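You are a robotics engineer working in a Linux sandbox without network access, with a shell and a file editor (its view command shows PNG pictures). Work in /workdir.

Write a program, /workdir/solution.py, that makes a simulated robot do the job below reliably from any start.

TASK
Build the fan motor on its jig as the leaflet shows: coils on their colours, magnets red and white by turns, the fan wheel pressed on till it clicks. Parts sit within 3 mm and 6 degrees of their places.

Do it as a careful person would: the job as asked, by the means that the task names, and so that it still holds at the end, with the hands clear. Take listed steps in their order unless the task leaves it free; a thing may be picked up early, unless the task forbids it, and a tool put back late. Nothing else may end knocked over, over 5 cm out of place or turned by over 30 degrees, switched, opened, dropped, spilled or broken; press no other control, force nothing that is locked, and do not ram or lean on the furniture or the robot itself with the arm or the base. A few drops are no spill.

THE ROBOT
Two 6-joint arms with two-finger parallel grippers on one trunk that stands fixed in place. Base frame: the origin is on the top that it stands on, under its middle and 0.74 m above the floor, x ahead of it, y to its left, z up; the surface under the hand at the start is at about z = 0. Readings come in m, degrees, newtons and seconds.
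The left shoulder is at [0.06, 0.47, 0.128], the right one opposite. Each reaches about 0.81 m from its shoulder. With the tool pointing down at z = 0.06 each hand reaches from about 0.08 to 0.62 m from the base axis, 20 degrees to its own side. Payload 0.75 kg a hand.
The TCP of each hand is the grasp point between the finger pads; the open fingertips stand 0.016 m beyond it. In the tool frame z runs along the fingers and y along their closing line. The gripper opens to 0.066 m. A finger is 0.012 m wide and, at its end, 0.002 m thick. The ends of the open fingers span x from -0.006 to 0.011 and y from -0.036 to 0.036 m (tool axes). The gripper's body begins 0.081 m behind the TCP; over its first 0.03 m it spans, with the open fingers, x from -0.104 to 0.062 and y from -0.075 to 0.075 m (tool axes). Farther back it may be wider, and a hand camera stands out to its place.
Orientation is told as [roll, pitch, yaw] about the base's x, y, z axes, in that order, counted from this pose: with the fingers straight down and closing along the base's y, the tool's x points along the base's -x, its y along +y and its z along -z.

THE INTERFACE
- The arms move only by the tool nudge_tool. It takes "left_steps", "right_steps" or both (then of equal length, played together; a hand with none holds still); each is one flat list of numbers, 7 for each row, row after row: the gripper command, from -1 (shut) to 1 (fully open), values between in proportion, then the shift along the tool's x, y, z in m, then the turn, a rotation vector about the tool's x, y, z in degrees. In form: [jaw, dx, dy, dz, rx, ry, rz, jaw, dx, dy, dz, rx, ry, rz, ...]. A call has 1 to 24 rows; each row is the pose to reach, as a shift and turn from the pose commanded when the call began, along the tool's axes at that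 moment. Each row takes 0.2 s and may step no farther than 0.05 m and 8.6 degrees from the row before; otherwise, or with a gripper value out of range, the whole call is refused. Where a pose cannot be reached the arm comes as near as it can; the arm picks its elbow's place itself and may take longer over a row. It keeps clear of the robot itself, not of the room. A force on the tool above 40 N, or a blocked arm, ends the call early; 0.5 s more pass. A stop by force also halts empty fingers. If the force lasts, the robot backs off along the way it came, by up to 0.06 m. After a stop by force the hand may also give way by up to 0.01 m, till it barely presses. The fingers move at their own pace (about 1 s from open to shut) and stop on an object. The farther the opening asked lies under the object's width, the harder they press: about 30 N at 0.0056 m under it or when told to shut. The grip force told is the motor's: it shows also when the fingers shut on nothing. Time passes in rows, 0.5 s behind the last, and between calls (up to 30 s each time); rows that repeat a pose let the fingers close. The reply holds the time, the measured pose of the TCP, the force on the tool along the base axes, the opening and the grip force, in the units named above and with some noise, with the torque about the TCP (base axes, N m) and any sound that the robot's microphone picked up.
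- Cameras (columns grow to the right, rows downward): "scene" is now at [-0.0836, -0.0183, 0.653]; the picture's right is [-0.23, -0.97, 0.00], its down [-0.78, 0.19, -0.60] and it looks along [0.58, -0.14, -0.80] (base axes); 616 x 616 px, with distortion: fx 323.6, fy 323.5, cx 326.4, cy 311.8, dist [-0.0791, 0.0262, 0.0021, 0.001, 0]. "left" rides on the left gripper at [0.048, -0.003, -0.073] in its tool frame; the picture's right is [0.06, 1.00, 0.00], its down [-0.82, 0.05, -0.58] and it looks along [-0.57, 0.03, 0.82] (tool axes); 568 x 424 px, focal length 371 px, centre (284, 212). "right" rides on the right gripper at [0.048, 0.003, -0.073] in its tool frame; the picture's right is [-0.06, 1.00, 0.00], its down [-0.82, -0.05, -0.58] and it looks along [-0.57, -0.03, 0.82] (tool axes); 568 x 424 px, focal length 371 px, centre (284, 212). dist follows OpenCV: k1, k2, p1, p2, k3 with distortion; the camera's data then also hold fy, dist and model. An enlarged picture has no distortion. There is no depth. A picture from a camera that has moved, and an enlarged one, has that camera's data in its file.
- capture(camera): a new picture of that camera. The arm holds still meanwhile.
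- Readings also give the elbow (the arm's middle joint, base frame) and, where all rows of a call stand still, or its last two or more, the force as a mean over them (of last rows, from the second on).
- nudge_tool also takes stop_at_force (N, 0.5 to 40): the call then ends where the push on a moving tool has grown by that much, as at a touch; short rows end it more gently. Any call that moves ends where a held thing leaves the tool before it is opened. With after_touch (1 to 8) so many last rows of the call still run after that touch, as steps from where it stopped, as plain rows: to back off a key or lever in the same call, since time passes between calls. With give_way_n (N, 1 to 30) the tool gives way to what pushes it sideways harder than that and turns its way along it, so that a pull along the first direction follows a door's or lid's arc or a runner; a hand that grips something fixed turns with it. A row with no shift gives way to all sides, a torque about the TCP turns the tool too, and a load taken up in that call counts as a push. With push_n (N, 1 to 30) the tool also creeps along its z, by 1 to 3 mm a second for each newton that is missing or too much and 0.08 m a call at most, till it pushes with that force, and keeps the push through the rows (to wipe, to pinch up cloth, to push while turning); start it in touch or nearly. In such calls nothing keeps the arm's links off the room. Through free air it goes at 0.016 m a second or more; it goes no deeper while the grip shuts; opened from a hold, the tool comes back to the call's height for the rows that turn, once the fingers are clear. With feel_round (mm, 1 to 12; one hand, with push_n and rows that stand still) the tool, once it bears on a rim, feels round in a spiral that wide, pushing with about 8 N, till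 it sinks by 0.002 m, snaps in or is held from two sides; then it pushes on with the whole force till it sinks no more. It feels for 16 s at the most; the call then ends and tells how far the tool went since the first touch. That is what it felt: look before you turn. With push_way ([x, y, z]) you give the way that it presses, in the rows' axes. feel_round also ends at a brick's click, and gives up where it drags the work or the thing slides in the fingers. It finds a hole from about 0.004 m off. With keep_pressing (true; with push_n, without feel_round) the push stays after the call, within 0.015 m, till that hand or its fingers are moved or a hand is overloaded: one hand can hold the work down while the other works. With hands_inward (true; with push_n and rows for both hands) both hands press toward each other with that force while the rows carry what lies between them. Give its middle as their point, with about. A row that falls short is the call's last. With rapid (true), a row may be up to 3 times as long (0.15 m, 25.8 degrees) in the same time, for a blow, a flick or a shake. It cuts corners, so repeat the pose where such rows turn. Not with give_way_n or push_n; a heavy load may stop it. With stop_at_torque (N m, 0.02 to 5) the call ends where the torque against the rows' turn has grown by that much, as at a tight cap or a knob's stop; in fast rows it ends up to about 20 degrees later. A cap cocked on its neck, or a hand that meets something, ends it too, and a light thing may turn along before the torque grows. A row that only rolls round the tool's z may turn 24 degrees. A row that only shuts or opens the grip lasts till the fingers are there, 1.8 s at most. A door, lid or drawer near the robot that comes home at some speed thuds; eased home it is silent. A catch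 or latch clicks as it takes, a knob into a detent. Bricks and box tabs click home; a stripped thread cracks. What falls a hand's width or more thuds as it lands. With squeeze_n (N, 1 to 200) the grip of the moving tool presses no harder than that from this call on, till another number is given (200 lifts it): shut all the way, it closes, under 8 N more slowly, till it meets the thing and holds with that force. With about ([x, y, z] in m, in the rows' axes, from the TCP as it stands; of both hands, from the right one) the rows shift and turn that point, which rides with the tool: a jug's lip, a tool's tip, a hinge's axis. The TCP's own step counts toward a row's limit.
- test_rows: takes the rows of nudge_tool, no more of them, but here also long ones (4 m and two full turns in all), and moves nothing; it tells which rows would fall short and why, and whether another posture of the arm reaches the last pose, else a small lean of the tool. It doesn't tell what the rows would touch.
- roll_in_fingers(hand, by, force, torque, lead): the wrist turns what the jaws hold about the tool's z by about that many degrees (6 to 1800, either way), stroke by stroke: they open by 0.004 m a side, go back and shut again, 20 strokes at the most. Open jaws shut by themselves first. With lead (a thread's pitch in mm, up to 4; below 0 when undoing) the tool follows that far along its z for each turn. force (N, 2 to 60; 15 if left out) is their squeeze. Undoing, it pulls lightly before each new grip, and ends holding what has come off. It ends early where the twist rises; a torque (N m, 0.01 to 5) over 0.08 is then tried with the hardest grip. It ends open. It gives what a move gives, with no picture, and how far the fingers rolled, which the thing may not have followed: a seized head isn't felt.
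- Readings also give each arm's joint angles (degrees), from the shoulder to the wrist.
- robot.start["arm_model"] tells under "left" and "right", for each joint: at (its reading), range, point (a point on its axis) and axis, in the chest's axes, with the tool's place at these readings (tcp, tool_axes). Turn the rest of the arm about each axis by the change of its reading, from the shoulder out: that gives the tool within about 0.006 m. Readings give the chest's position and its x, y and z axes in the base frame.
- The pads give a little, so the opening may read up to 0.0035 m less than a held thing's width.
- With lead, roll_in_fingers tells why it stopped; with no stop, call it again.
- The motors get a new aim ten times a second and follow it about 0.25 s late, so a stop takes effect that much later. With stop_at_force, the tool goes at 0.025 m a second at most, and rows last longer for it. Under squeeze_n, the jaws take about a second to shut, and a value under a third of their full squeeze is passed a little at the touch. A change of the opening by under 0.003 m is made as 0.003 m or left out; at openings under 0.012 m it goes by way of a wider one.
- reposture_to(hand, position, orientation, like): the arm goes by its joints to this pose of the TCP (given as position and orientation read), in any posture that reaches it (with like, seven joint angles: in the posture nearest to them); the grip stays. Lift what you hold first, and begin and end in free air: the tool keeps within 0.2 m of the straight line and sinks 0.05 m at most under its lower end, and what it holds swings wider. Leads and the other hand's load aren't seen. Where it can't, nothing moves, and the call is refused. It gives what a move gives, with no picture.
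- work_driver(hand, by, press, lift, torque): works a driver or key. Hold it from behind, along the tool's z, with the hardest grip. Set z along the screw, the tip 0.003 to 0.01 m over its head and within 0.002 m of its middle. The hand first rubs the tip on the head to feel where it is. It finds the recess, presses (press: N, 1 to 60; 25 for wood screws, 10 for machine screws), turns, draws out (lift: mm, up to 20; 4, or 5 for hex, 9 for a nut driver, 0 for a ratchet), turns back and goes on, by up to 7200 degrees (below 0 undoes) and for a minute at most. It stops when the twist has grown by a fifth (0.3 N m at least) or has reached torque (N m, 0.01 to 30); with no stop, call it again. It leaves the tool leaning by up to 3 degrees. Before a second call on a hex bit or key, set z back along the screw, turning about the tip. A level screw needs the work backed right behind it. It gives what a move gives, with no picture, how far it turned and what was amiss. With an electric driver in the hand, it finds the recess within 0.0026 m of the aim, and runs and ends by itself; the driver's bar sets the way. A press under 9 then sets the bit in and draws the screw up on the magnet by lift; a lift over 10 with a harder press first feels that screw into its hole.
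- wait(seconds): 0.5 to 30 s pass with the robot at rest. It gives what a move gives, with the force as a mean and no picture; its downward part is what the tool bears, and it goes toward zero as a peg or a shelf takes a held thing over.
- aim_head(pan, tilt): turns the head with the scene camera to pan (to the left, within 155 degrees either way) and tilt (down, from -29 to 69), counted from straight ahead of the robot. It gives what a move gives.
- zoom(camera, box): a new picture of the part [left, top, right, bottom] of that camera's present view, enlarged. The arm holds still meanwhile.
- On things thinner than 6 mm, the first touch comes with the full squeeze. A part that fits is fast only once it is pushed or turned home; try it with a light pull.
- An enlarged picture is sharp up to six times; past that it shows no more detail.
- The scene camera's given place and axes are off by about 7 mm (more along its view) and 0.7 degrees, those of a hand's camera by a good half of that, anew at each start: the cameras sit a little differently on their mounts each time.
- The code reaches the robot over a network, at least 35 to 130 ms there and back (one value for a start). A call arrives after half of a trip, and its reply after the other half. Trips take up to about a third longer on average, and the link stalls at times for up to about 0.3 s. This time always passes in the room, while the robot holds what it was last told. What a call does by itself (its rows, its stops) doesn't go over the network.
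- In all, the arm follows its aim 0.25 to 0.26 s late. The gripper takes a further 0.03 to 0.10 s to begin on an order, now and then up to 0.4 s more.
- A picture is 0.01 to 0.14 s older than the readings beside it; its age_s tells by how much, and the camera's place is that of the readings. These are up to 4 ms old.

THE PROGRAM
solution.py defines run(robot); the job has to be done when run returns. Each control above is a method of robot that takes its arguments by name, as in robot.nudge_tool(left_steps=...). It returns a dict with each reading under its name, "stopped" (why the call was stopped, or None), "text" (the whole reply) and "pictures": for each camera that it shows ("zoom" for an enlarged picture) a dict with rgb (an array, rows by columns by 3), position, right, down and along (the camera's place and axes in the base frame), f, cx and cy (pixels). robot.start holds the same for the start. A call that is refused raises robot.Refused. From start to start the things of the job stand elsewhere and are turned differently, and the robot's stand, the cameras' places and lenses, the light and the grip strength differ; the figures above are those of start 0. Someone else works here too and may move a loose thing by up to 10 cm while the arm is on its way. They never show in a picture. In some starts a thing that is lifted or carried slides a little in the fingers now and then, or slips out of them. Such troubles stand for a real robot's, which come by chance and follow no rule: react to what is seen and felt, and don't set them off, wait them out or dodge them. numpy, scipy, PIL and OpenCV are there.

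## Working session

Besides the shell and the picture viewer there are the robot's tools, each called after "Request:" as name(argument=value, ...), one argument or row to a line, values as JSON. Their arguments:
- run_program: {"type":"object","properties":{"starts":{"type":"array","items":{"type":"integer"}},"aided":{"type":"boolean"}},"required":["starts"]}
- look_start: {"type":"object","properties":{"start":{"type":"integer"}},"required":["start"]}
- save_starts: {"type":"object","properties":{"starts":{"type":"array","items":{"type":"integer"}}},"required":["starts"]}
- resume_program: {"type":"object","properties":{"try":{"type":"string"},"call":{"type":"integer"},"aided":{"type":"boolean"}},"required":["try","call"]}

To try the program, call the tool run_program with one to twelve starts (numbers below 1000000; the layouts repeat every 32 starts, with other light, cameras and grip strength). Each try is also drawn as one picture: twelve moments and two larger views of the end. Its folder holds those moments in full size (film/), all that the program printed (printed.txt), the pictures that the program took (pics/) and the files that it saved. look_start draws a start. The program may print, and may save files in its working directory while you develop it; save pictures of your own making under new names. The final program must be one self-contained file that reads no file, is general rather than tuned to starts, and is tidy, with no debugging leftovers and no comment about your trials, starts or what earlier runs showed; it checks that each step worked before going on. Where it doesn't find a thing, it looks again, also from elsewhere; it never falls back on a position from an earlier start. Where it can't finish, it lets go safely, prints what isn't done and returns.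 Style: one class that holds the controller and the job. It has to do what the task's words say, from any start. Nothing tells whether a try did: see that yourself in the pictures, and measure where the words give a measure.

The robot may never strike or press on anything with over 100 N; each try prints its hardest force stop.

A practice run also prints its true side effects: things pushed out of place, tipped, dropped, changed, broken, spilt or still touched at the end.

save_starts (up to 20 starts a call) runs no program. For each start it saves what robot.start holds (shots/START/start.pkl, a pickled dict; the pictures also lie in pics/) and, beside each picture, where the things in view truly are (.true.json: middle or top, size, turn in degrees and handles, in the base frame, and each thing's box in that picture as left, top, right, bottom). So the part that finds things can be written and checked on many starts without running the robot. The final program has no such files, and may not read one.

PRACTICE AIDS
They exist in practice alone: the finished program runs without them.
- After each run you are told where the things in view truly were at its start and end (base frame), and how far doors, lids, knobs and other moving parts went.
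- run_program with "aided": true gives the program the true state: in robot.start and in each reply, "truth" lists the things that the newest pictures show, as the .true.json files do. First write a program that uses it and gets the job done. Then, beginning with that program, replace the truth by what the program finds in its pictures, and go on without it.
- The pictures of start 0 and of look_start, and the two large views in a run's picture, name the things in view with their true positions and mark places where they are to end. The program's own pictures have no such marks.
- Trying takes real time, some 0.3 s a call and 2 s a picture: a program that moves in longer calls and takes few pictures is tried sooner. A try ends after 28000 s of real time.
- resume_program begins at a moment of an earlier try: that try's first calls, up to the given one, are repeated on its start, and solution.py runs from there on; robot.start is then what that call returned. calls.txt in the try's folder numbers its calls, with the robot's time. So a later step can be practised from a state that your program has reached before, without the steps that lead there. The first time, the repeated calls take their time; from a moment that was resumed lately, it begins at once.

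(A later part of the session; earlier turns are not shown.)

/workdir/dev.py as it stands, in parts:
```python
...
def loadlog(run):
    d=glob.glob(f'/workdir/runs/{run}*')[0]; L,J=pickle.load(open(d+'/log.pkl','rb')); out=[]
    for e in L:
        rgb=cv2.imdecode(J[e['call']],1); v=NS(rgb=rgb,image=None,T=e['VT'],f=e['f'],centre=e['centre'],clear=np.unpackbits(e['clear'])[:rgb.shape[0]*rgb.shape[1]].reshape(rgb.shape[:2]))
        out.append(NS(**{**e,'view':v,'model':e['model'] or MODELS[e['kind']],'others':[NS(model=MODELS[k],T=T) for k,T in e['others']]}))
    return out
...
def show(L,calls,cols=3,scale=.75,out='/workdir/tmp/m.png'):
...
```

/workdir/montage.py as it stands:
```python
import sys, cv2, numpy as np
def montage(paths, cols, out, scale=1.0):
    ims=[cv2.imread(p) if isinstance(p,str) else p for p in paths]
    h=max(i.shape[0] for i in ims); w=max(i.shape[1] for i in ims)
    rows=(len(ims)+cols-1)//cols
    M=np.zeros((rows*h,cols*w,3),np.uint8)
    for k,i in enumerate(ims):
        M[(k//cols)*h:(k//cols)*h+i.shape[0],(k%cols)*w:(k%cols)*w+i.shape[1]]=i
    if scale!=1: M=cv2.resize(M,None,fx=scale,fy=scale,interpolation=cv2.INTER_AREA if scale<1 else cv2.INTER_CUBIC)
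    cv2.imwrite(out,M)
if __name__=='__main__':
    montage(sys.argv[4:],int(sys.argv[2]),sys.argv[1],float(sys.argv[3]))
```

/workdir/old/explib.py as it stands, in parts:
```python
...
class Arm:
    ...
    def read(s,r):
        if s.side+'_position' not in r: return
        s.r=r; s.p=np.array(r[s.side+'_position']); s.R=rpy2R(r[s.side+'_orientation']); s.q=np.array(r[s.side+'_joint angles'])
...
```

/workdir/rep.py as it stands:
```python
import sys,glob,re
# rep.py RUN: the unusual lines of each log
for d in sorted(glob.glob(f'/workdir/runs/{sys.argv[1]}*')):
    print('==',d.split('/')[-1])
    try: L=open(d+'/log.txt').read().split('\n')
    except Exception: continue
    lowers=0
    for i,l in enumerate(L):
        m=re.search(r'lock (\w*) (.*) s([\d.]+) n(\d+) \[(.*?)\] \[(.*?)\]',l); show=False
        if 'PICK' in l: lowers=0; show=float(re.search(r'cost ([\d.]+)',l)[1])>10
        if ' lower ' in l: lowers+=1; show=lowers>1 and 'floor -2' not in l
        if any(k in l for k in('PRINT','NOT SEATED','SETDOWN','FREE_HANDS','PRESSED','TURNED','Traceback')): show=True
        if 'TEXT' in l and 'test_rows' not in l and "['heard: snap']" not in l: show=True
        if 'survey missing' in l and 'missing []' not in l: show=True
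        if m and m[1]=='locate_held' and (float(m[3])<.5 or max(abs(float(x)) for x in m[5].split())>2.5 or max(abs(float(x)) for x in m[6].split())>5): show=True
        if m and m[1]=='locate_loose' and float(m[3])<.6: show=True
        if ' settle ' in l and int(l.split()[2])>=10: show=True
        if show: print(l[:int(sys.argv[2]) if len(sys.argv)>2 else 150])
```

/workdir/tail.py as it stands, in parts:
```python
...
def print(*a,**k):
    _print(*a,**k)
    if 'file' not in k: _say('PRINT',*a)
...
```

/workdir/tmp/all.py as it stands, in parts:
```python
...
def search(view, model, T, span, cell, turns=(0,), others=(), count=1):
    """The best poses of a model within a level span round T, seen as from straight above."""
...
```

Request:
run_program(
  starts=[7,8,9,10,11,32,33,34,35,36],
  aided=true,
)

```text
start 7: the program ran to its end; ended at 723 s after 890 calls; force stops 0; side effects: none; picture: runs/025_start7/film.png
truly, at the start (base frame, m): stator board middle [0.133, 0.114, 0.017], turned 161.0 degrees; red coil middle [0.241, 0.243, 0.008], turned -54.0 degrees; yellow coil middle [0.336, 0.342, 0.008], turned -54.0 degrees; blue coil middle [0.498, 0.357, 0.008], turned -89.0 degrees; red coil middle [0.427, 0.404, 0.008], turned -58.0 degrees; yellow coil middle [0.323, 0.425, 0.008], turned 100.0 degrees; blue coil middle [0.306, 0.285, 0.008], turned -59.0 degrees; red coil middle [0.23, 0.434, 0.008], turned -115.0 degrees; yellow coil middle [0.345, 0.471, 0.008], turned -103.0 degrees; blue coil middle [0.437, 0.452, 0.008], turned 120.0 degrees; double row bearing middle [0.44, 0.573, 0.006], turned 101.0 degrees; rotor disc middle [0.198, -0.061, 0.014], turned 105.0 degrees; red magnet middle [0.065, -0.163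, 0.007], turned 130.0 degrees; white magnet middle [0.171, -0.35, 0.007], turned -171.0 degrees; red magnet middle [0.269, -0.189, 0.007], turned -109.0 degrees; white magnet middle [0.31, -0.322, 0.007], turned -166.0 degrees
truly, at the end (base frame, m): stator board middle [0.34, 0.099, 0.029], turned -90.0 degrees; rotor disc middle [0.34, 0.098, 0.048], turned 149.0 degrees; fan wheel middle [0.34, 0.098, 0.065], turned 149.0 degrees; parts bin middle [0.695, -0.43, 0.035], turned -91.0 degrees; parts bin middle [0.695, 0.63, 0.035], turned -91.0 degrees
Trying again, because no hand gets the red magnet to its place.
Trying again, because no hand gets the red magnet to its place.
Trying again, because no hand gets the white magnet to its place.
Trying again, because no hand gets the white magnet to its place.
t=831 built 20 clicked True notseated 0 setdown 4

start 8: the program ran to its end; ended at 771 s after 839 calls; force stops 0; side effects: none; picture: runs/025_start8/film.png
truly, at the start (base frame, m): stator board middle [0.518, 0.142, 0.017], turned 33.0 degrees; red coil middle [0.138, 0.02, 0.008], turned -4.0 degrees; yellow coil middle [0.196, 0.164, 0.008], turned -149.0 degrees; blue coil middle [0.244, 0.087, 0.008], turned -171.0 degrees; red coil middle [0.382, 0.14, 0.008], turned -104.0 degrees; yellow coil middle [0.351, 0.205, 0.008], turned -11.0 degrees; blue coil middle [0.111, 0.189, 0.008], turned 177.0 degrees; red coil middle [0.436, 0.246, 0.008], turned -85.0 degrees; yellow coil middle [0.074, 0.265, 0.008], turned 147.0 degrees; blue coil middle [0.296, 0.217, 0.008], turned 132.0 degrees; double row bearing middle [0.256, -0.239, 0.006], turned -74.0 degrees; rotor disc middle [0.503, -0.491, 0.014], turned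 -89.0 degrees; red magnet middle [0.156, -0.341, 0.007], turned -58.0 degrees; white magnet middle [0.18, -0.455, 0.007], turned 64.0 degrees; red magnet middle [0.279, -0.44, 0.007], turned -52.0 degrees; white magnet middle [0.279, -0.538, 0.007], turned 87.0 degrees
truly, at the end (base frame, m): stator board middle [0.34, -0.1, 0.029], turned -90.0 degrees; red coil middle [0.302, -0.1, 0.025], turned -14.0 degrees; yellow coil middle [0.333, -0.063, 0.025], turned -128.0 degrees; blue coil middle [0.376, -0.088, 0.025], turned -152.0 degrees; red coil middle [0.359, -0.133, 0.025], turned -125.0 degrees; yellow coil middle [0.311, -0.125, 0.025], turned -40.0 degrees; blue coil middle [0.333, -0.137, 0.025], turned 77.0 degrees; red coil middle [0.36, -0.068, 0.025], turned -105.0 degrees; yellow coil middle [0.376, -0.114, 0.025], turned -44.0 degrees; blue coil middle [0.311, -0.076, 0.025], turned 61.0 degrees; double row bearing middle [0.34, -0.1, 0.041], turned -76.0 degrees; rotor disc middle [0.341, -0.1, 0.048], turned -30.0 degrees; red magnet middle [0.342, -0.138, 0.045], turned -58.0 degrees; white magnet middle [0.375, -0.119, 0.045], turned 114.0 degrees; red magnet middle [0.309, -0.081, 0.045], turned -3.0 degrees; white magnet middle [0.342, -0.062, 0.045], turned 169.0 degrees
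Trying again, because the stator board does not go into its place.
t=841 built 20 clicked True notseated 0 setdown 2

start 9: the program ran to its end; ended at 580 s after 588 calls; force stops 0; side effects: none; picture: runs/025_start9/film.png
truly, at the start (base frame, m): stator board middle [0.208, 0.101, 0.017], turned -109.0 degrees; red coil middle [0.073, 0.159, 0.008], turned 15.0 degrees; yellow coil middle [0.332, 0.16, 0.008], turned -110.0 degrees; blue coil middle [0.436, 0.202, 0.008], turned 62.0 degrees; red coil middle [0.348, 0.22, 0.008], turned -122.0 degrees; yellow coil middle [0.477, 0.372, 0.008], turned -21.0 degrees; blue coil middle [0.115, 0.353, 0.008], turned -29.0 degrees; red coil middle [0.45, 0.444, 0.008], turned -77.0 degrees; yellow coil middle [0.384, 0.357, 0.008], turned -2.0 degrees; blue coil middle [0.386, 0.447, 0.008], turned -40.0 degrees; double row bearing middle [0.479, 0.008, 0.006], turned -65.0 degrees; rotor disc middle [0.175, -0.069, 0.014], turned 157.0 degrees; red magnet middle [0.165, -0.359, 0.007], turned 139.0 degrees; white magnet middle [0.296, -0.294, 0.007], turned 38.0 degrees; red magnet middle [0.282, -0.115, 0.007], turned -71.0 degrees; white magnet middle [0.424, -0.243, 0.007], turned -95.0 degrees
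truly, at the end (base frame, m): stator board middle [0.34, -0.001, 0.029], turned -90.0 degrees; red coil middle [0.302, 0.0, 0.025], turned 35.0 degrees; yellow coil middle [0.375, -0.014, 0.025], turned -151.0 degrees; blue coil middle [0.333, -0.038, 0.025], turned 73.0 degrees; red coil middle [0.359, -0.033, 0.025], turned 178.0 degrees; yellow coil middle [0.334, 0.037, 0.025], turned 38.0 degrees; blue coil middle [0.311, 0.024, 0.025], turned 70.0 degrees; red coil middle [0.359, 0.032, 0.025], turned -96.0 degrees; yellow coil middle [0.311, -0.024, 0.025], turned -52.0 degrees; blue coil middle [0.376, 0.012, 0.025], turned -91.0 degrees; double row bearing middle [0.34, 0.0, 0.041], turned -75.0 degrees; rotor disc middle [0.341, 0.0, 0.048], turned 150.0 degrees; white magnet middle [0.374, -0.02, 0.045], turned -93.0 degrees; white magnet middle [0.341, 0.038, 0.045], turned -30.0 degrees; fan wheel middle [0.341, 0.0, 0.065], turned -90.0 degrees; parts bin middle [0.695, -0.53, 0.035], turned -91.0 degrees
t=692 built 20 clicked True notseated 0 setdown 0

start 10: the program ran to its end; ended at 619 s after 624 calls; force stops 0; side effects: none; picture: runs/025_start10/film.png
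truly, at the start (base frame, m): stator board middle [0.411, 0.137, 0.017], turned 78.0 degrees; red coil middle [0.297, 0.185, 0.008], turned -99.0 degrees; yellow coil middle [0.24, 0.209, 0.008], turned -113.0 degrees; blue coil middle [0.35, 0.261, 0.008], turned -66.0 degrees; red coil middle [0.281, 0.273, 0.008], turned -122.0 degrees; yellow coil middle [0.363, 0.314, 0.008], turned -93.0 degrees; blue coil middle [0.155, 0.235, 0.008], turned 59.0 degrees; red coil middle [0.375, 0.354, 0.008], turned -93.0 degrees; yellow coil middle [0.107, 0.237, 0.008], turned -42.0 degrees; blue coil middle [0.196, 0.375, 0.008], turned -72.0 degrees; double row bearing middle [0.147, -0.058, 0.006], turned -36.0 degrees; rotor disc middle [0.299, -0.254, 0.014], turned 159.0 degrees; red magnet middle [0.107, -0.233, 0.007], turned -59.0 degrees; white magnet middle [0.309, -0.395, 0.007], turned -68.0 degrees; red magnet middle [0.253, -0.429, 0.007], turned 83.0 degrees; white magnet middle [0.174, -0.374, 0.007], turned -96.0 degrees
truly, at the end (base frame, m): stator board middle [0.34, -0.05, 0.029], turned -90.0 degrees; red coil middle [0.359, -0.017, 0.025], turned -68.0 degrees; yellow coil middle [0.334, -0.012, 0.025], turned -63.0 degrees; blue coil middle [0.376, -0.037, 0.025], turned -87.0 degrees; red coil middle [0.36, -0.082, 0.025], turned -161.0 degrees; yellow coil middle [0.377, -0.063, 0.025], turned -154.0 degrees; blue coil middle [0.334, -0.087, 0.025], turned 100.0 degrees; red coil middle [0.302, -0.049, 0.025], turned -142.0 degrees; yellow coil middle [0.311, -0.074, 0.025], turned -32.0 degrees; blue coil middle [0.311, -0.025, 0.025], turned -152.0 degrees; rotor disc middle [0.341, -0.049, 0.048], turned 151.0 degrees; red magnet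 middle [0.373, -0.029, 0.045], turned -82.0 degrees; fan wheel middle [0.341, -0.049, 0.065], turned -169.0 degrees; parts bin middle [0.695, 0.48, 0.035], turned -91.0 degrees; parts bin middle [0.695, -0.58, 0.035], turned -91.0 degrees
Trying again, because the red coil is not where it was seen.
t=701 built 20 clicked True notseated 0 setdown 0

start 11: the program ran to its end; ended at 755 s after 1030 calls; force stops 0; side effects: none; picture: runs/025_start11/film.png
truly, at the start (base frame, m): stator board middle [0.185, 0.235, 0.017], turned -169.0 degrees; red coil middle [0.286, 0.353, 0.008], turned -110.0 degrees; yellow coil middle [0.242, 0.396, 0.008], turned -45.0 degrees; blue coil middle [0.346, 0.352, 0.008], turned -58.0 degrees; red coil middle [0.278, 0.477, 0.008], turned -22.0 degrees; yellow coil middle [0.362, 0.296, 0.008], turned 51.0 degrees; blue coil middle [0.186, 0.439, 0.008], turned 142.0 degrees; red coil middle [0.364, 0.512, 0.008], turned -5.0 degrees; yellow coil middle [0.309, 0.543, 0.008], turned 98.0 degrees; blue coil middle [0.192, 0.564, 0.008], turned -36.0 degrees; double row bearing middle [0.321, 0.223, 0.006], turned -23.0 degrees; rotor disc middle [0.504, -0.276, 0.014], turned 65.0 degrees; red magnet middle [0.251, -0.295, 0.007], turned 173.0 degrees; white magnet middle [0.211, -0.237, 0.007], turned -13.0 degrees; red magnet middle [0.365, -0.162, 0.007], turned -156.0 degrees; white magnet middle [0.135, -0.347, 0.007], turned 117.0 degrees
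truly, at the end (base frame, m): stator board middle [0.339, 0.1, 0.029], turned -90.0 degrees; yellow coil middle [0.332, 0.138, 0.025], turned 61.0 degrees; blue coil middle [0.31, 0.125, 0.025], turned 42.0 degrees; rotor disc middle [0.339, 0.1, 0.048], turned 90.0 degrees; red magnet middle [0.371, 0.119, 0.045], turned -148.0 degrees; white magnet middle [0.338, 0.138, 0.045], turned 28.0 degrees; red magnet middle [0.306, 0.12, 0.045], turned -115.0 degrees; red magnet middle [0.339, 0.062, 0.045], turned -141.0 degrees; fan wheel middle [0.339, 0.1, 0.065], turned 29.0 degrees; parts bin middle [0.695, -0.43, 0.035], turned -91.0 degrees
Trying again, because no hand gets the red magnet to its place.
Trying again, because no hand gets the red magnet to its place.
Trying again, because no hand gets the white magnet to its place.
Trying again, because no hand gets the white magnet to its place.
t=897 built 20 clicked True notseated 0 setdown 3

start 32: the program ran to its end; ended at 769 s after 858 calls; force stops 0; side effects: none; picture: runs/025_start32/film.png
truly, at the start (base frame, m): stator board middle [0.17, -0.012, 0.017], turned 92.0 degrees; red coil middle [0.341, 0.045, 0.008], turned -57.0 degrees; yellow coil middle [0.444, 0.068, 0.008], turned -79.0 degrees; blue coil middle [0.307, 0.183, 0.008], turned 11.0 degrees; red coil middle [0.291, 0.229, 0.008], turned -114.0 degrees; yellow coil middle [0.352, 0.147, 0.008], turned 53.0 degrees; blue coil middle [0.245, 0.194, 0.008], turned -102.0 degrees; red coil middle [0.486, 0.287, 0.008], turned 32.0 degrees; yellow coil middle [0.233, 0.296, 0.008], turned -66.0 degrees; blue coil middle [0.318, 0.335, 0.008], turned -37.0 degrees; double row bearing middle [0.349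, 0.29, 0.006], turned 116.0 degrees; rotor disc middle [0.136, -0.235, 0.014], turned 36.0 degrees; red magnet middle [0.166, -0.342, 0.007], turned 170.0 degrees; white magnet middle [0.169, -0.536, 0.007], turned -168.0 degrees; red magnet middle [0.21, -0.417, 0.007], turned -76.0 degrees; white magnet middle [0.277, -0.397, 0.007], turned -77.0 degrees
truly, at the end (base frame, m): stator board middle [0.34, -0.1, 0.029], turned -90.0 degrees; red coil middle [0.302, -0.1, 0.025], turned -90.0 degrees; yellow coil middle [0.375, -0.113, 0.025], turned -116.0 degrees; blue coil middle [0.376, -0.087, 0.025], turned 1.0 degrees; red coil middle [0.359, -0.067, 0.025], turned -95.0 degrees; yellow coil middle [0.311, -0.125, 0.025], turned 35.0 degrees; blue coil middle [0.333, -0.138, 0.025], turned 83.0 degrees; red coil middle [0.359, -0.133, 0.025], turned 4.0 degrees; yellow coil middle [0.333, -0.063, 0.025], turned -77.0 degrees; blue coil middle [0.31, -0.075, 0.025], turned -125.0 degrees; double row bearing middle [0.34, -0.1, 0.041], turned 80.0 degrees; rotor disc middle [0.341, -0.1, 0.048], turned 29.0 degrees; red magnet middle [0.339, -0.138, 0.045], turned -82.0 degrees; white magnet middle [0.307, -0.118, 0.045], turned 66.0 degrees; fan wheel middle [0.341, -0.1, 0.065], turned -51.0 degrees; parts bin middle [0.695, 0.43, 0.035], turned -91.0 degrees
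Trying again, because the red coil is not where it was seen.
Trying again, because no hand gets the blue coil to its place.
t=985 built 20 clicked True notseated 0 setdown 0

start 33: the program ran to its end; ended at 698 s after 752 calls; force stops 0; side effects: none; picture: runs/025_start33/film.png
truly, at the start (base frame, m): stator board middle [0.251, 0.119, 0.017], turned -124.0 degrees; red coil middle [0.28, 0.365, 0.008], turned -90.0 degrees; yellow coil middle [0.366, 0.131, 0.008], turned 120.0 degrees; blue coil middle [0.479, 0.149, 0.008], turned 85.0 degrees; red coil middle [0.288, 0.301, 0.008], turned 171.0 degrees; yellow coil middle [0.343, 0.347, 0.008], turned -96.0 degrees; blue coil middle [0.224, 0.258, 0.008], turned 132.0 degrees; red coil middle [0.356, 0.406, 0.008], turned 53.0 degrees; yellow coil middle [0.232, 0.388, 0.008], turned -8.0 degrees; blue coil middle [0.155, 0.295, 0.008], turned -16.0 degrees; double row bearing middle [0.25, -0.186, 0.006], turned 146.0 degrees; rotor disc middle [0.127, -0.16, 0.014], turned 162.0 degrees; red magnet middle [0.264, -0.402, 0.007], turned -133.0 degrees; white magnet middle [0.052, -0.345, 0.007], turned -84.0 degrees; red magnet middle [0.426, -0.361, 0.007], turned -98.0 degrees; white magnet middle [0.233, -0.46, 0.007], turned -41.0 degrees
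truly, at the end (base frame, m): stator board middle [0.348, -0.051, 0.035], turned -91.0 degrees; red coil middle [0.366, -0.085, 0.029], turned -103.0 degrees; yellow coil middle [0.319, -0.075, 0.034], turned 101.0 degrees; blue coil middle [0.341, -0.088, 0.031], turned 88.0 degrees; red coil middle [0.311, -0.05, 0.035], turned 142.0 degrees; yellow coil middle [0.383, -0.065, 0.027], turned -158.0 degrees; blue coil middle [0.384, -0.039, 0.027], turned 131.0 degrees; red coil middle [0.368, -0.019, 0.029], turned 47.0 degrees; yellow coil middle [0.343, -0.014, 0.031], turned -28.0 degrees; blue coil middle [0.32, -0.026, 0.034], turned -66.0 degrees; double row bearing middle [0.35, -0.051, 0.047], turned 146.0 degrees; rotor disc middle [0.35, -0.051, 0.054], turned 150.0 degrees; red magnet middle [0.318, -0.032, 0.054], turned -44.0 degrees; white magnet middle [0.382, -0.07, 0.047], turned -128.0 degrees; white magnet middle [0.35, -0.013, 0.051], turned 8.0 degrees; red magnet middle [0.383, -0.033, 0.047], turned -33.0 degrees
t=804 built 20 clicked True notseated 1 setdown 1

start 34: the program ran to its end; ended at 559 s after 587 calls; force stops 0; side effects: none; picture: runs/025_start34/film.png
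truly, at the start (base frame, m): stator board middle [0.152, 0.198, 0.017], turned 5.0 degrees; red coil middle [0.331, 0.252, 0.008], turned 109.0 degrees; yellow coil middle [0.257, 0.178, 0.008], turned 31.0 degrees; blue coil middle [0.411, 0.207, 0.008], turned 81.0 degrees; red coil middle [0.29, 0.222, 0.008], turned 164.0 degrees; yellow coil middle [0.414, 0.346, 0.008], turned 5.0 degrees; blue coil middle [0.293, 0.378, 0.008], turned -130.0 degrees; red coil middle [0.386, 0.421, 0.008], turned -85.0 degrees; yellow coil middle [0.236, 0.369, 0.008], turned -150.0 degrees; blue coil middle [0.27, 0.424, 0.008], turned -71.0 degrees; double row bearing middle [0.023, 0.282, 0.006], turned -26.0 degrees; rotor disc middle [0.166, 0.011, 0.014], turned -136.0 degrees; red magnet middle [0.156, -0.265, 0.007], turned 84.0 degrees; white magnet middle [0.22, -0.302, 0.007], turned 3.0 degrees; red magnet middle [0.247, -0.215, 0.007], turned -110.0 degrees; white magnet middle [0.22, -0.357, 0.007], turned 68.0 degrees
truly, at the end (base frame, m): stator board middle [0.339, 0.0, 0.029], turned -90.0 degrees; red coil middle [0.358, 0.033, 0.025], turned 139.0 degrees; yellow coil middle [0.375, -0.013, 0.025], turned -9.0 degrees; blue coil middle [0.375, 0.013, 0.025], turned 61.0 degrees; red coil middle [0.301, 0.0, 0.025], turned 144.0 degrees; yellow coil middle [0.31, -0.025, 0.025], turned -34.0 degrees; blue coil middle [0.31, 0.025, 0.025], turned 140.0 degrees; red coil middle [0.358, -0.033, 0.025], turned -163.0 degrees; yellow coil middle [0.333, 0.037, 0.025], turned -120.0 degrees; blue coil middle [0.333, -0.038, 0.025], turned -91.0 degrees; double row bearing middle [0.34, 0.0, 0.041], turned 17.0 degrees; rotor disc middle [0.34, 0.0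, 0.048], turned -149.0 degrees; red magnet middle [0.372, 0.019, 0.045], turned -98.0 degrees; red magnet middle [0.34, -0.038, 0.045], turned -75.0 degrees; white magnet middle [0.339, 0.038, 0.045], turned 164.0 degrees; fan wheel middle [0.34, 0.0, 0.065], turned 150.0 degrees
t=658 built 20 clicked True notseated 0 setdown 0

start 35: the program ran to its end; ended at 822 s after 963 calls; force stops 0; side effects: none; picture: runs/025_start35/film.png
truly, at the start (base frame, m): stator board middle [0.387, 0.113, 0.017], turned 1.0 degrees; red coil middle [0.063, 0.065, 0.008], turned -155.0 degrees; yellow coil middle [0.198, 0.168, 0.008], turned -102.0 degrees; blue coil middle [0.259, 0.172, 0.008], turned 103.0 degrees; red coil middle [0.173, 0.239, 0.008], turned -67.0 degrees; yellow coil middle [0.384, 0.328, 0.008], turned -96.0 degrees; blue coil middle [0.111, 0.166, 0.008], turned -25.0 degrees; red coil middle [0.444, 0.282, 0.008], turned 9.0 degrees; yellow coil middle [0.256, 0.246, 0.008], turned 176.0 degrees; blue coil middle [0.346, 0.258, 0.008], turned -122.0 degrees; double row bearing middle [0.151, -0.054, 0.006], turned 70.0 degrees; rotor disc middle [0.121, -0.211, 0.014], turned -38.0 degrees; red magnet middle [0.095, -0.351, 0.007], turned 118.0 degrees; white magnet middle [0.217, -0.392, 0.007], turned -28.0 degrees; red magnet middle [0.165, -0.331, 0.007], turned 41.0 degrees; white magnet middle [0.255, -0.463, 0.007], turned 59.0 degrees
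truly, at the end (base frame, m): stator board middle [0.29, -0.051, 0.029], turned -91.0 degrees; red coil middle [0.31, -0.017, 0.025], turned -23.0 degrees; yellow coil middle [0.326, -0.064, 0.025], turned -128.0 degrees; blue coil middle [0.262, -0.026, 0.025], turned 33.0 degrees; red coil middle [0.252, -0.05, 0.025], turned -70.0 degrees; yellow coil middle [0.271, -0.084, 0.027], turned -118.0 degrees; blue coil middle [0.294, -0.099, 0.027], turned 37.0 degrees; red coil middle [0.309, -0.083, 0.025], turned -69.0 degrees; yellow coil middle [0.284, -0.013, 0.025], turned -156.0 degrees; blue coil middle [0.326, -0.038, 0.025], turned -160.0 degrees; double row bearing middle [0.304, -0.044, 0.027], turned -74.0 degrees; rotor disc middle [0.294, -0.052, 0.051], turned -29.0 degrees; red magnet middle [0.262, -0.033, 0.047], turned 54.0 degrees; fan wheel middle [0.294, -0.052, 0.068], turned 150.0 degrees; parts bin middle [0.645, 0.48, 0.035], turned -91.0 degrees; parts bin middle [0.645, -0.58, 0.035], turned -91.0 degrees
Trying again, because no hand gets the yellow coil to its place.
Trying again, because the right arm was stopped: stopped in row 3 (right hand): the held thing left the tool; the commanded pose is now the measured one.
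t=970 built 20 clicked True notseated 8 setdown 1

start 36: the program ran to its end; ended at 669 s after 798 calls; force stops 0; side effects: none; picture: runs/025_start36/film.png
truly, at the start (base frame, m): stator board middle [0.373, 0.06, 0.017], turned -59.0 degrees; red coil middle [0.195, 0.129, 0.008], turned -2.0 degrees; yellow coil middle [0.2, 0.198, 0.008], turned -127.0 degrees; blue coil middle [0.286, 0.211, 0.008], turned 121.0 degrees; red coil middle [0.371, 0.208, 0.008], turned -22.0 degrees; yellow coil middle [0.369, 0.268, 0.008], turned -15.0 degrees; blue coil middle [0.19, 0.254, 0.008], turned -79.0 degrees; red coil middle [0.463, 0.3, 0.008], turned -20.0 degrees; yellow coil middle [0.116, 0.258, 0.008], turned -116.0 degrees; blue coil middle [0.325, 0.312, 0.008], turned -123.0 degrees; double row bearing middle [0.196, -0.021, 0.006], turned -19.0 degrees; rotor disc middle [0.528, -0.406, 0.014], turned 92.0 degrees; red magnet middle [0.179, -0.351, 0.007], turned -53.0 degrees; white magnet middle [0.31, -0.497, 0.007], turned -119.0 degrees; red magnet middle [0.273, -0.439, 0.007], turned -78.0 degrees; white magnet middle [0.323, -0.554, 0.007], turned 29.0 degrees
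truly, at the end (base frame, m): stator board middle [0.341, -0.097, 0.035], turned -90.0 degrees; red coil middle [0.303, -0.097, 0.035], turned -10.0 degrees; yellow coil middle [0.376, -0.109, 0.027], turned 19.0 degrees; blue coil middle [0.334, -0.134, 0.032], turned -38.0 degrees; red coil middle [0.359, -0.064, 0.029], turned -10.0 degrees; yellow coil middle [0.312, -0.121, 0.034], turned -43.0 degrees; blue coil middle [0.376, -0.083, 0.027], turned -78.0 degrees; red coil middle [0.36, -0.13, 0.029], turned -67.0 degrees; yellow coil middle [0.334, -0.06, 0.032], turned -86.0 degrees; blue coil middle [0.311, -0.072, 0.034], turned 133.0 degrees; double row bearing middle [0.342, -0.096, 0.047], turned -44.0 degrees; rotor disc middle [0.344, -0.096, 0.054], turned 151.0 degrees; red magnet middle [0.31, -0.078, 0.054], turned -94.0 degrees; white magnet middle [0.311, -0.116, 0.054], turned -60.0 degrees; red magnet middle [0.376, -0.076, 0.047], turned -37.0 degrees; white magnet middle [0.376, -0.114, 0.047], turned 98.0 degrees
Trying again, because no hand gets the blue coil to its place.
t=776 built 20 clicked True notseated 1 setdown 0
```

```bash
cd /workdir; python3 rep.py 025_start3[356] 200 | cut -c1-200
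```

```text
== 025_start33
#75    lower 3 floor 0 [1.7 -2.5 8.8] F [0.4, -0.3, 3.2]
#84    lower 5 floor 0 [2.1 -2.2 7.5] F [-1.3, 3.7, 1.4]
#88 NOT SEATED stator board [344.5 -45.7 17.7] 0 [([0.346, -0.053, 0.035], [0.012, 0.058], -92.0, 6)]
#401    lower 2 floor 0 [-0.7 2.3 0.5] F [-4.5, 8.4, -0.3]
#467    lower 3 floor 0 [1.1 1.6 11.6] F [3.0, 2.9, 10.1]
#475    lower 4 floor 0 [0.5 0.3 -0.2] F [2.6, 2.8, 4.5]
#484 PICK red magnet right [290 -285 0] cost 18.8 lean 0 pick 40 place 50 lift 0 t=516
#583    lock locate_held white magnet s0.76 n54 [0.4 0.0 2.7] [-0.7 1.1 -0.0]
#587    lock locate_held white magnet s0.82 n58 [0.5 0.3 2.6] [-1.2 0.4 0.1]
#603    settle 10 [-0.5 -1.1 -0.4]
#626    lock locate_held white magnet s0.79 n56 [0.1 0.1 2.6] [1.4 1.0 -0.0]
#654 SETDOWN white magnet [190 -80]
#666 PICK white magnet right [189 -80 0] cost 19.5 lean 0 pick 70 place 50 lift 0 t=702
#698 TURNED 9 -0.9 [([0.351, -0.051, 0.054], [0.033, 0.075], 148.0, 6)]
#733    lower 4 floor 0 [1.1 -0.8 0.3] F [-1.4, -3.8, 2.4]
#751 PRESSED True 14 []
#752 PRINT t=804 built 20 clicked True notseated 1 setdown 1
== 025_start35
#78    lower 5 floor 0 [1.6 -2.1 8.5] F [1.1, -2.7, 3.4]
#91    lower 7 floor 0 [0.8 -2.0 7.0] F [2.0, -2.1, 6.4]
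#95 NOT SEATED stator board [289.0 -38.0 16.7] 0 [([0.294, -0.05, 0.035], [0.012, 0.058], -90.0, 6)]
#128 NOT SEATED red coil [251.7 -38.1 25.5] 0 [([0.253, -0.05, 0.025], [0.017, 0.033], -70.0, 0)]
#158 NOT SEATED red coil [308.5 -70.8 19.7] 0 [([0.309, -0.082, 0.025], [0.017, 0.033], -67.0, 0)]
#196    lower 6 floor 3 [-2.5 -0.3 2.2] F [-5.4, 8.8, 1.8]
#360 PRINT Trying again, because no hand gets the yellow coil to its place.
#360 FREE_HANDS [('left', None, 65.8), ('right', None, 66.0)]
#449    lower 4 floor 3 [0.7 -1.3 13.6] F [2.3, -1.0, 7.8]
#456    lower 4 floor 3 [0.5 -1.3 13.5] F [0.0, 3.2, 8.7]
#470    lower 7 floor 3 [-1.2 -0.7 2.3] F [-2.2, 2.3, 3.3]
#509 NOT SEATED yellow coil [282.8 -0.6 22.4] 0 [([0.284, -0.013, 0.025], [0.017, 0.033], -156.0, 0)]
#543 NOT SEATED blue coil [283.1 -75.4 22.3] 0 [([0.27, -0.083, 0.027], [0.017, 0.037], -118.0, 90)]
#617 NOT SEATED blue coil [260.4 -13.7 24.7] 0 [([0.265, -0.024, 0.035], [0.022, 0.048], 32.0, 32)]
#653 NOT SEATED bearing [291.3 -38.0 39.6] 0 [([0.303, -0.044, 0.027], [0.014, 0.041], -75.0, 90)]
#669   TEXT nudge_tool stopped in row 3 (right hand): the held thing left the tool; the commanded pose is now the measured one ['stopped in row 3 (right hand): the held thing left the tool; the comman
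#669 PRINT Trying again, because the right arm was stopped: stopped in row 3 (right hand): the held thing left the tool; the commanded pose is now the measured one.
#669 FREE_HANDS [('left', None, 65.8), ('right', 'rotor disc', 0.0)]
#716 NOT SEATED rotor disc [291.6 -38.9 37.8] 0 [([0.294, -0.051, 0.051], [0.036, 0.066], -31.0, 1)]
#791 SETDOWN red magnet [130 -70]
#917 TURNED 0 1.3 [([0.294, -0.051, 0.051], [0.036, 0.066], -29.0, 1)]
#962 PRESSED True 18 []
#963 PRINT t=970 built 20 clicked True notseated 8 setdown 1
== 025_start36
#64 NOT SEATED stator board [344.3 -98.5 17.6] 0 [([0.341, -0.096, 0.035], [0.012, 0.059], -91.0, 6)]
#328    lower 5 floor 0 [0.9 0.2 0.2] F [-0.4, 2.2, 1.3]
#452 PRINT Trying again, because no hand gets the blue coil to its place.
#452 FREE_HANDS [('left', None, 65.5), ('right', None, 65.5)]
#582    lower 3 floor 0 [-0.1 -0.2 0.3] F [-1.5, -1.3, 2.9]
#591 PICK red magnet right [282 -443 -0] cost 21.2 lean 0 pick 10 place 50 lift 0 t=562
#723 PICK white magnet right [335 -557 0] cost 21.7 lean 0 pick -20 place 50 lift 0 t=694
#752 TURNED 0 1.3 [([0.343, -0.096, 0.054], [0.033, 0.075], 151.0, 6)]
#797 PRESSED True 13 []
#798 PRINT t=776 built 20 clicked True notseated 1 setdown 0
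```

```bash
cd /workdir; for s in 33 36; do echo == $s; awk '/PICK stator/{f=1} f{print} /SEATED stator/{exit}' runs/025_start$s/log.txt | cut -c1-150; done
```

```text
== 33
#42 PICK stator board left [249 127 0] cost 1.1 lean 15 pick -90 place -56 lift 0 t=81
#44    lock locate_loose stator board s0.97 n192 [0.6 -1.0 -0.2] [0.2 -0.2 0.1]
#47    settle 3 [-0.1 0.1 -0.7]
#48    gap 0.0 -> 15.2 [-0.2 0.1 -0.2]
#50    lock locate_held stator board s0.93 n151 [-0.0 1.1 0.1] [0.2 0.0 -0.1]
#54    lock locate_held stator board s0.92 n149 [-0.6 1.0 0.0] [0.2 0.2 -0.1]
#54    lock locate_built jig s0.32 n18 [-1.4 -0.1 -0.2] [0.0 0.1 0.0]
#59    settle 5 [-0.3 -0.3 1.1]
#60    lock locate_held stator board s0.92 n148 [-0.6 1.0 0.0] [0.2 0.2 -0.1]
#60    lock locate_built jig s0.32 n22 [-1.0 -0.8 0.5] [-0.1 0.1 0.0]
#62    settle 2 [-0.3 -0.4 -0.2]
#62    settle 0 [-0.3 -0.4 -0.2]
#65    lower 3 floor 0 [1.6 -2.4 8.9] F [2.3, -3.1, 5.2]
#72    settle 6 [-0.3 -0.2 -1.9]
#75    lower 3 floor 0 [1.7 -2.5 8.8] F [0.4, -0.3, 3.2]
#79    settle 3 [0.3 -0.0 0.7]
#84    lower 5 floor 0 [2.1 -2.2 7.5] F [-1.3, 3.7, 1.4]
#85    gap 21.6 -> 21.5 [2.0 -0.7 1.5]
#88    lock locate_built jig s0.90 n160 [-1.3 1.2 -0.3] [0.0 0.1 0.1]
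#88    lock seated stator board s0.95 n271 [4.5 -3.2 5.7] [0.2 5.8 -1.9]
#88 NOT SEATED stator board [344.5 -45.7 17.7] 0 [([0.346, -0.053, 0.035], [0.012, 0.058], -92.0, 6)]
== 36
#41 PICK stator board right [377 58 -0] cost 1.6 lean 21 pick 70 place 39 lift 0 t=74
#43    lock locate_loose stator board s0.96 n221 [0.1 0.0 0.3] [0.1 -0.1 -0.1]
#45    settle 2 [0.4 -0.6 0.1]
#46    gap 0.0 -> 15.0 [-0.1 -0.5 -0.2]
#48    lock locate_held stator board s0.91 n181 [-0.1 -0.4 0.0] [0.4 -0.0 -0.5]
#52    lock locate_held stator board s0.94 n186 [-0.3 -0.3 0.0] [0.3 -0.2 -0.5]
#52    lock locate_built jig s0.51 n19 [-0.3 -0.3 -0.0] [-0.0 0.0 -0.0]
#54    settle 2 [0.6 0.2 -0.1]
#55    lock locate_held stator board s0.95 n188 [-0.3 -0.3 0.0] [0.3 -0.2 -0.6]
#55    lock locate_built jig s0.59 n26 [-0.4 2.4 1.2] [0.5 0.0 -0.1]
#57    settle 2 [-0.4 -0.3 -1.0]
#57    settle 0 [-0.4 -0.3 -1.0]
#60    lower 3 floor 0 [0.7 2.1 7.3] F [0.5, -0.4, 7.7]
#61    gap 21.2 -> 21.2 [-0.3 -0.8 -0.0]
#64    lock locate_built jig s0.94 n176 [-0.3 -2.5 -0.9] [-0.3 0.1 -0.1]
#64    lock seated stator board s0.93 n277 [-0.7 4.0 5.6] [-0.2 6.2 -1.1]
#64 NOT SEATED stator board [344.3 -98.5 17.6] 0 [([0.341, -0.096, 0.035], [0.012, 0.059], -91.0, 6)]
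```

```bash
cd /workdir; python3 - <<'E'
exec(open('dev.py').read())
ims=[]
for run,calls in(('025_start36',(52,55,64)),('025_start33',(54,60,88))):
    L=loadlog(run); show(L,calls,3,.8,out='/workdir/tmp/a.png'); ims.append(cv2.imread('tmp/a.png'))
cv2.imwrite('tmp/m.png',np.vstack(ims))
E
for s in 35 8; do echo == $s; awk '/PICK stator/{f=1} f{print} /SEATED stator/{exit}' runs/025_start$s/log.txt | grep -v -E "settle|held" | cut -c1-130; done
```

```text
== 35
#42 PICK stator board left [382 125 0] cost 0.7 lean 8 pick 0 place -91 lift 0 t=74
#44    lock locate_loose stator board s0.96 n158 [0.2 -0.3 0.1] [0.0 -0.0 0.0]
#46    gap 0.0 -> 15.1 [0.3 0.3 0.8]
#52    lock locate_built jig s0.00 n0 [0.0 0.0 0.0] [0.0 0.0 0.0]
#56    lock locate_built jig s0.83 n39 [1.4 2.5 2.0] [0.3 -0.1 -0.0]
#69    lower 3 floor 0 [0.9 -1.7 8.9] F [-0.4, 2.7, 3.3]
#78    lower 5 floor 0 [1.6 -2.1 8.5] F [1.1, -2.7, 3.4]
#91    lower 7 floor 0 [0.8 -2.0 7.0] F [2.0, -2.1, 6.4]
#92    gap 21.3 -> 21.5 [-0.4 0.1 0.4]
#95    lock locate_built jig s0.91 n136 [-1.5 -2.2 -1.0] [-0.2 0.2 -0.1]
#95    lock seated stator board s0.96 n287 [1.5 -0.5 4.7] [0.0 5.9 -0.3]
#95 NOT SEATED stator board [289.0 -38.0 16.7] 0 [([0.294, -0.05, 0.035], [0.012, 0.058], -90.0, 6)]
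== 8
#42 PICK stator board left [506 139 0] cost 4.0 lean 27 pick 40 place -83 lift 0 t=80
#44    lock locate_loose stator board s0.95 n206 [0.1 -0.4 0.7] [-0.1 -0.1 0.0]
#48    gap 0.0 -> 15.0 [0.3 -0.1 0.1]
#54    lock locate_built jig s0.00 n0 [0.0 0.0 0.0] [0.0 0.0 0.0]
#56    lock locate_built jig s0.99 n28 [-4.1 -0.5 1.0] [-0.1 0.4 -0.0]
#65    lower 3 floor 0 [0.2 -0.7 8.3] F [0.9, 0.5, 4.1]
#73    lower 3 floor 0 [1.0 -1.3 9.0] F [1.2, -1.5, 1.3]
#81    lower 4 floor 0 [1.5 -0.8 8.4] F [-0.3, 0.4, 1.9]
#89    lower 4 floor 0 [1.0 -2.4 8.0] F [-2.1, 1.0, 3.3]
#99    lower 4 floor 0 [0.9 -1.6 7.6] F [1.7, -3.3, 2.5]
#107    lower 4 floor 0 [1.1 -1.7 7.7] F [1.4, 0.2, 5.2]
#113    lower 3 floor 0 [1.0 -1.2 8.1] F [-1.2, 2.4, 3.6]
#121    lower 6 floor 0 [0.9 -2.3 7.8] F [1.6, -1.9, 4.2]
#129    lower 5 floor 0 [0.9 -1.2 8.3] F [1.3, -0.5, 2.2]
#138    lower 5 floor 0 [2.0 -2.0 8.7] F [-0.1, -1.9, 2.8]
#139 PRINT Trying again, because the stator board does not go into its place.
#139 FREE_HANDS [('left', 'stator board', 15.0), ('right', None, 66.1)]
#140 SETDOWN stator board [440 60]
#149    lower 3 floor -1 [0.2 -1.7 0.2] F [-1.4, 0.0, 0.6]
#150    gap 21.0 -> 21.0 [0.2 0.6 0.1]
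#164 survey missing [] [('jig', '[322 -100]', 0), ('stator board', '[438 55]', 29), ('rotor disc', '[475 -503]', 54), ('fan wheel'
#168    lock locate_built jig s0.85 n107 [3.1 1.5 -1.3] [0.2 -0.1 0.1]
#170    lock locate_loose stator board s0.94 n233 [-1.7 1.4 1.1] [-0.1 -0.1 -0.3]
#170 PICK stator board left [435 57 0] cost 2.4 lean 27 pick -40 place -69 lift 0 t=217
#172    lock locate_loose stator board s0.94 n188 [0.6 -0.2 0.2] [0.0 -0.0 0.1]
#174    gap 0.0 -> 15.0 [1.6 0.3 0.8]
#180    lock locate_built jig s0.41 n19 [-1.6 -0.2 0.2] [-0.0 0.1 -0.0]
#184    lock locate_built jig s0.45 n23 [0.3 -0.1 0.1] [-0.0 -0.0 0.0]
#189    lower 4 floor 0 [0.7 0.9 -0.8] F [-1.0, 1.9, 1.2]
#190    gap 21.0 -> 21.0 [-1.6 -0.1 0.1]
#193    lock locate_built jig s0.85 n122 [-0.3 0.1 -0.6] [-0.1 0.0 -0.1]
#193    lock seated stator board s0.95 n262 [-0.1 0.8 -0.4] [0.1 -0.2 0.2]
#193 SEATED stator board [322.4 -99.2 11.6] 0 [([0.34, -0.099, 0.029], [0.012, 0.047], -90.0, 0)]
```

View /workdir/tmp/m.png

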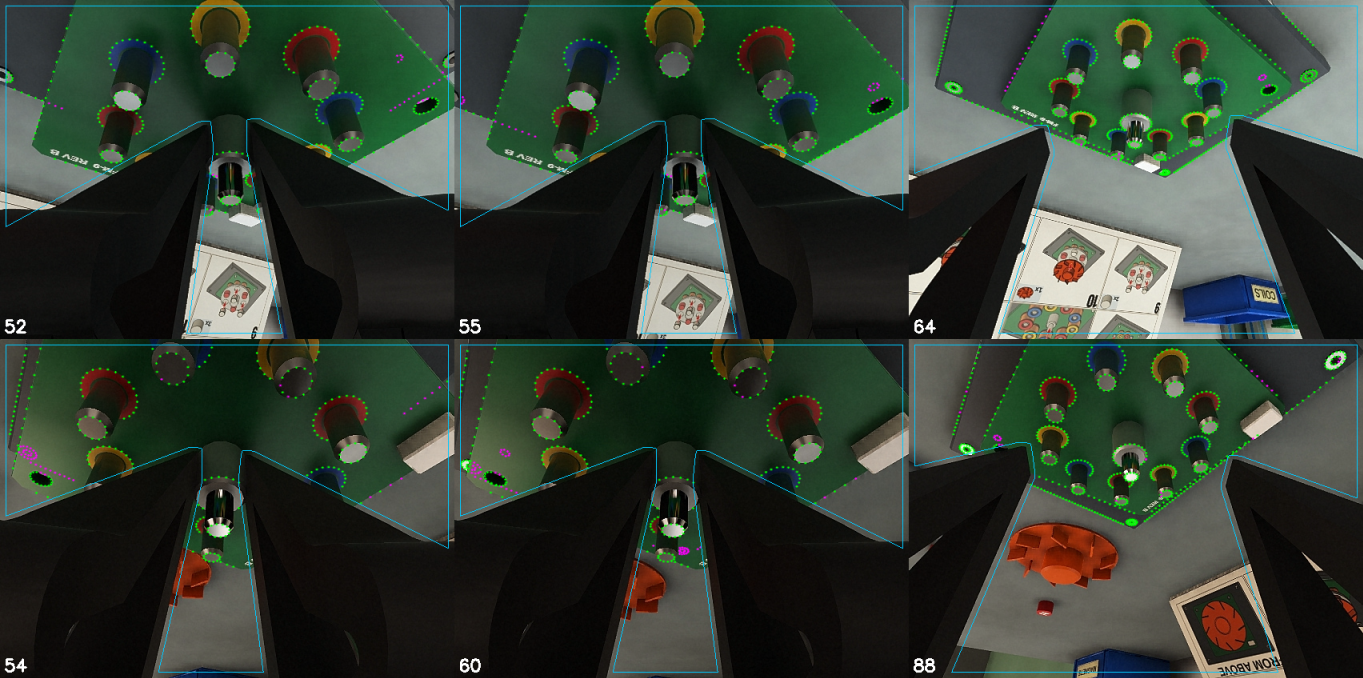

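```bash
cd /workdir; cat > tmp/hover.py <<'E'
import glob,re,sys,numpy as np
for kind in('stator board','rotor disc','fan wheel'):
    print(kind)
    for d in sorted(glob.glob('runs/02[345]_*')):
        L=open(d+'/log.txt').read().split('\n'); idx=[i for i,l in enumerate(L) if 'SEATED '+kind in l]
        if not idx: continue
        j=idx[0]; i=max(k for k in range(j) if 'PICK '+kind in L[k]); out=[]
        for l in L[i:j]:
            m=re.search(r'lock locate_built (\w+).* s([\d.]+) n(\d+) \[(.*?)\]',l)
            if m and (float(m[2])>=.5 and int(m[3])>=25): out.append('%s n%s[%s]'%(m[1][:2],m[3],m[4]))
            if ' lower ' in l: out.append('L'+re.search(r'\[(.*?)\]',l)[1].split()[2])
        print(' ',d[5:].replace('_start',':'),' '.join(out))
E
python3 tmp/hover.py
```

```text
stator board
  023:0 ji n67[-0.2 -0.6 0.9] ji n40[0.2 0.4 -0.9] L0.3 ji n172[-0.0 0.3 0.1]
  023:1 L0.1 ji n114[-1.3 1.4 -0.7]
  024:2 ji n39[-0.3 0.4 -0.2] L1.0 ji n156[0.2 0.1 0.3]
  024:4 L0.6 ji n175[-0.2 -0.2 0.3]
  024:5 ji n25[-0.2 0.1 0.0] ji n26[-0.1 0.1 -0.0] L-0.1 ji n134[-0.1 -0.2 0.1]
  024:6 ji n35[-1.8 0.0 0.3] L1.2 ji n147[1.6 0.1 -0.6]
  025:10 ji n30[0.1 -1.6 1.3] L0.1 ji n143[-0.2 1.8 -1.1]
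  025:11 ji n74[0.1 0.2 -0.2] ji n62[-0.0 0.0 -0.0] L0.4 ji n145[-0.2 -0.1 0.3]
  025:32 L0.6 ji n187[-0.2 -0.2 0.5]
  025:33 L8.9 L8.8 L7.5 ji n160[-1.3 1.2 -0.3]
  025:34 ji n54[-0.5 -0.1 0.1] L0.6 ji n156[0.4 0.1 -0.1]
  025:35 ji n39[1.4 2.5 2.0] L8.9 L8.5 L7.0 ji n136[-1.5 -2.2 -1.0]
  025:36 ji n26[-0.4 2.4 1.2] L7.3 ji n176[-0.3 -2.5 -0.9]
  025:7 ji n76[-0.3 0.6 -0.6] ji n56[-0.2 -0.3 0.5] L0.4 ji n137[-0.1 0.3 0.5]
  025:8 L-0.8 ji n122[-0.3 0.1 -0.6]
  025:9 L0.2 ji n137[-0.2 1.3 -0.1]
rotor disc
  023:0 ji n37[-0.4 0.5 0.1] ji n49[0.1 0.3 -0.1] L-0.2
  023:1 ji n38[0.2 -0.1 0.4] L-0.1
  024:2 ji n54[0.1 -0.9 0.4] ji n52[-0.7 0.1 -0.0] L-0.8
  024:4 ji n41[-0.5 -0.4 0.3] ji n62[-0.2 -0.4 0.2] L-0.3 st n30[0.0 0.0 -0.1]
  024:5 ji n53[-0.6 0.1 0.1] ji n55[0.1 -0.0 -0.2] L1.1 st n30[0.5 -0.1 0.0]
  024:6 ji n35[0.0 -0.5 -0.0] ji n59[0.0 0.4 0.1] L0.0
  025:10 ji n82[-0.2 -1.1 0.1] ji n100[-0.1 0.1 0.0] L-0.7 st n37[0.0 0.5 -0.0]
  025:11 ji n42[0.5 -0.6 -0.2] ji n50[-0.2 -0.1 -0.2] L0.3 st n32[-0.7 0.7 -0.8]
  025:32 ji n44[-0.3 -1.1 -0.4] ji n48[-0.3 -0.1 -0.0] L11.5 L0.0
  025:33 ji n33[-1.2 0.9 0.5] ji n43[-1.5 -0.8 -0.5] L11.7 L11.6 L-0.2
  025:34 ji n76[0.0 0.3 0.3] ji n77[-0.3 -0.1 -0.2] L-0.7 st n38[0.2 -0.4 0.2]
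  025:35 ji n32[0.2 0.2 0.9] L-0.1
  025:36 ji n57[0.9 0.8 0.5] ji n90[-0.0 -0.0 0.1] L10.9 L0.3 st n36[-0.9 -0.8 -0.2]
  025:7 ji n78[-0.5 0.2 1.0] ji n86[0.1 -0.4 0.4] L-0.9
  025:8 ji n38[0.7 1.0 1.8] ji n58[-0.2 0.5 0.6] L-0.2 st n28[0.3 -1.2 0.1]
  025:9 ji n49[-0.2 0.6 0.1] ji n51[-0.4 -0.2 -0.2] L0.6
fan wheel
  023:0 ji n67[0.2 0.2 0.1] ji n78[0.1 -0.0 0.0] L-0.1
  023:1 L-0.2
  024:2 L1.2
  024:4 ji n62[-1.0 -0.4 0.8] ji n83[-0.6 -0.6 -0.2] L0.8
  024:5 ji n49[-0.4 -0.4 -0.5] L0.7
  024:6 L0.1
  025:10 ji n75[-0.2 -0.7 0.5] ji n82[-0.0 -0.3 0.0] L0.8
  025:11 ji n48[1.0 -0.8 -0.3] L-0.1
  025:32 ji n81[0.9 -0.3 0.5] ji n81[-0.6 -0.1 0.1] L11.4 L4.8 L4.4
  025:33 ji n40[-2.4 -0.5 -0.5] L8.3 L0.3
  025:34 ji n79[0.2 1.2 0.5] ji n92[-0.0 0.2 -0.4] L0.2
  025:35 ji n43[-0.0 -0.1 0.5] ji n70[-0.2 -0.2 0.4] L-0.1
  025:36 ji n80[0.7 0.6 0.4] ji n88[-0.1 0.1 -0.0] L0.0
  025:7 L-0.2
  025:8 ji n68[0.1 1.1 0.8] ji n70[-0.6 -0.1 0.1] L0.0
  025:9 ji n67[-0.0 0.1 0.4] ji n82[-0.2 -0.3 -0.0] L-0.2
```

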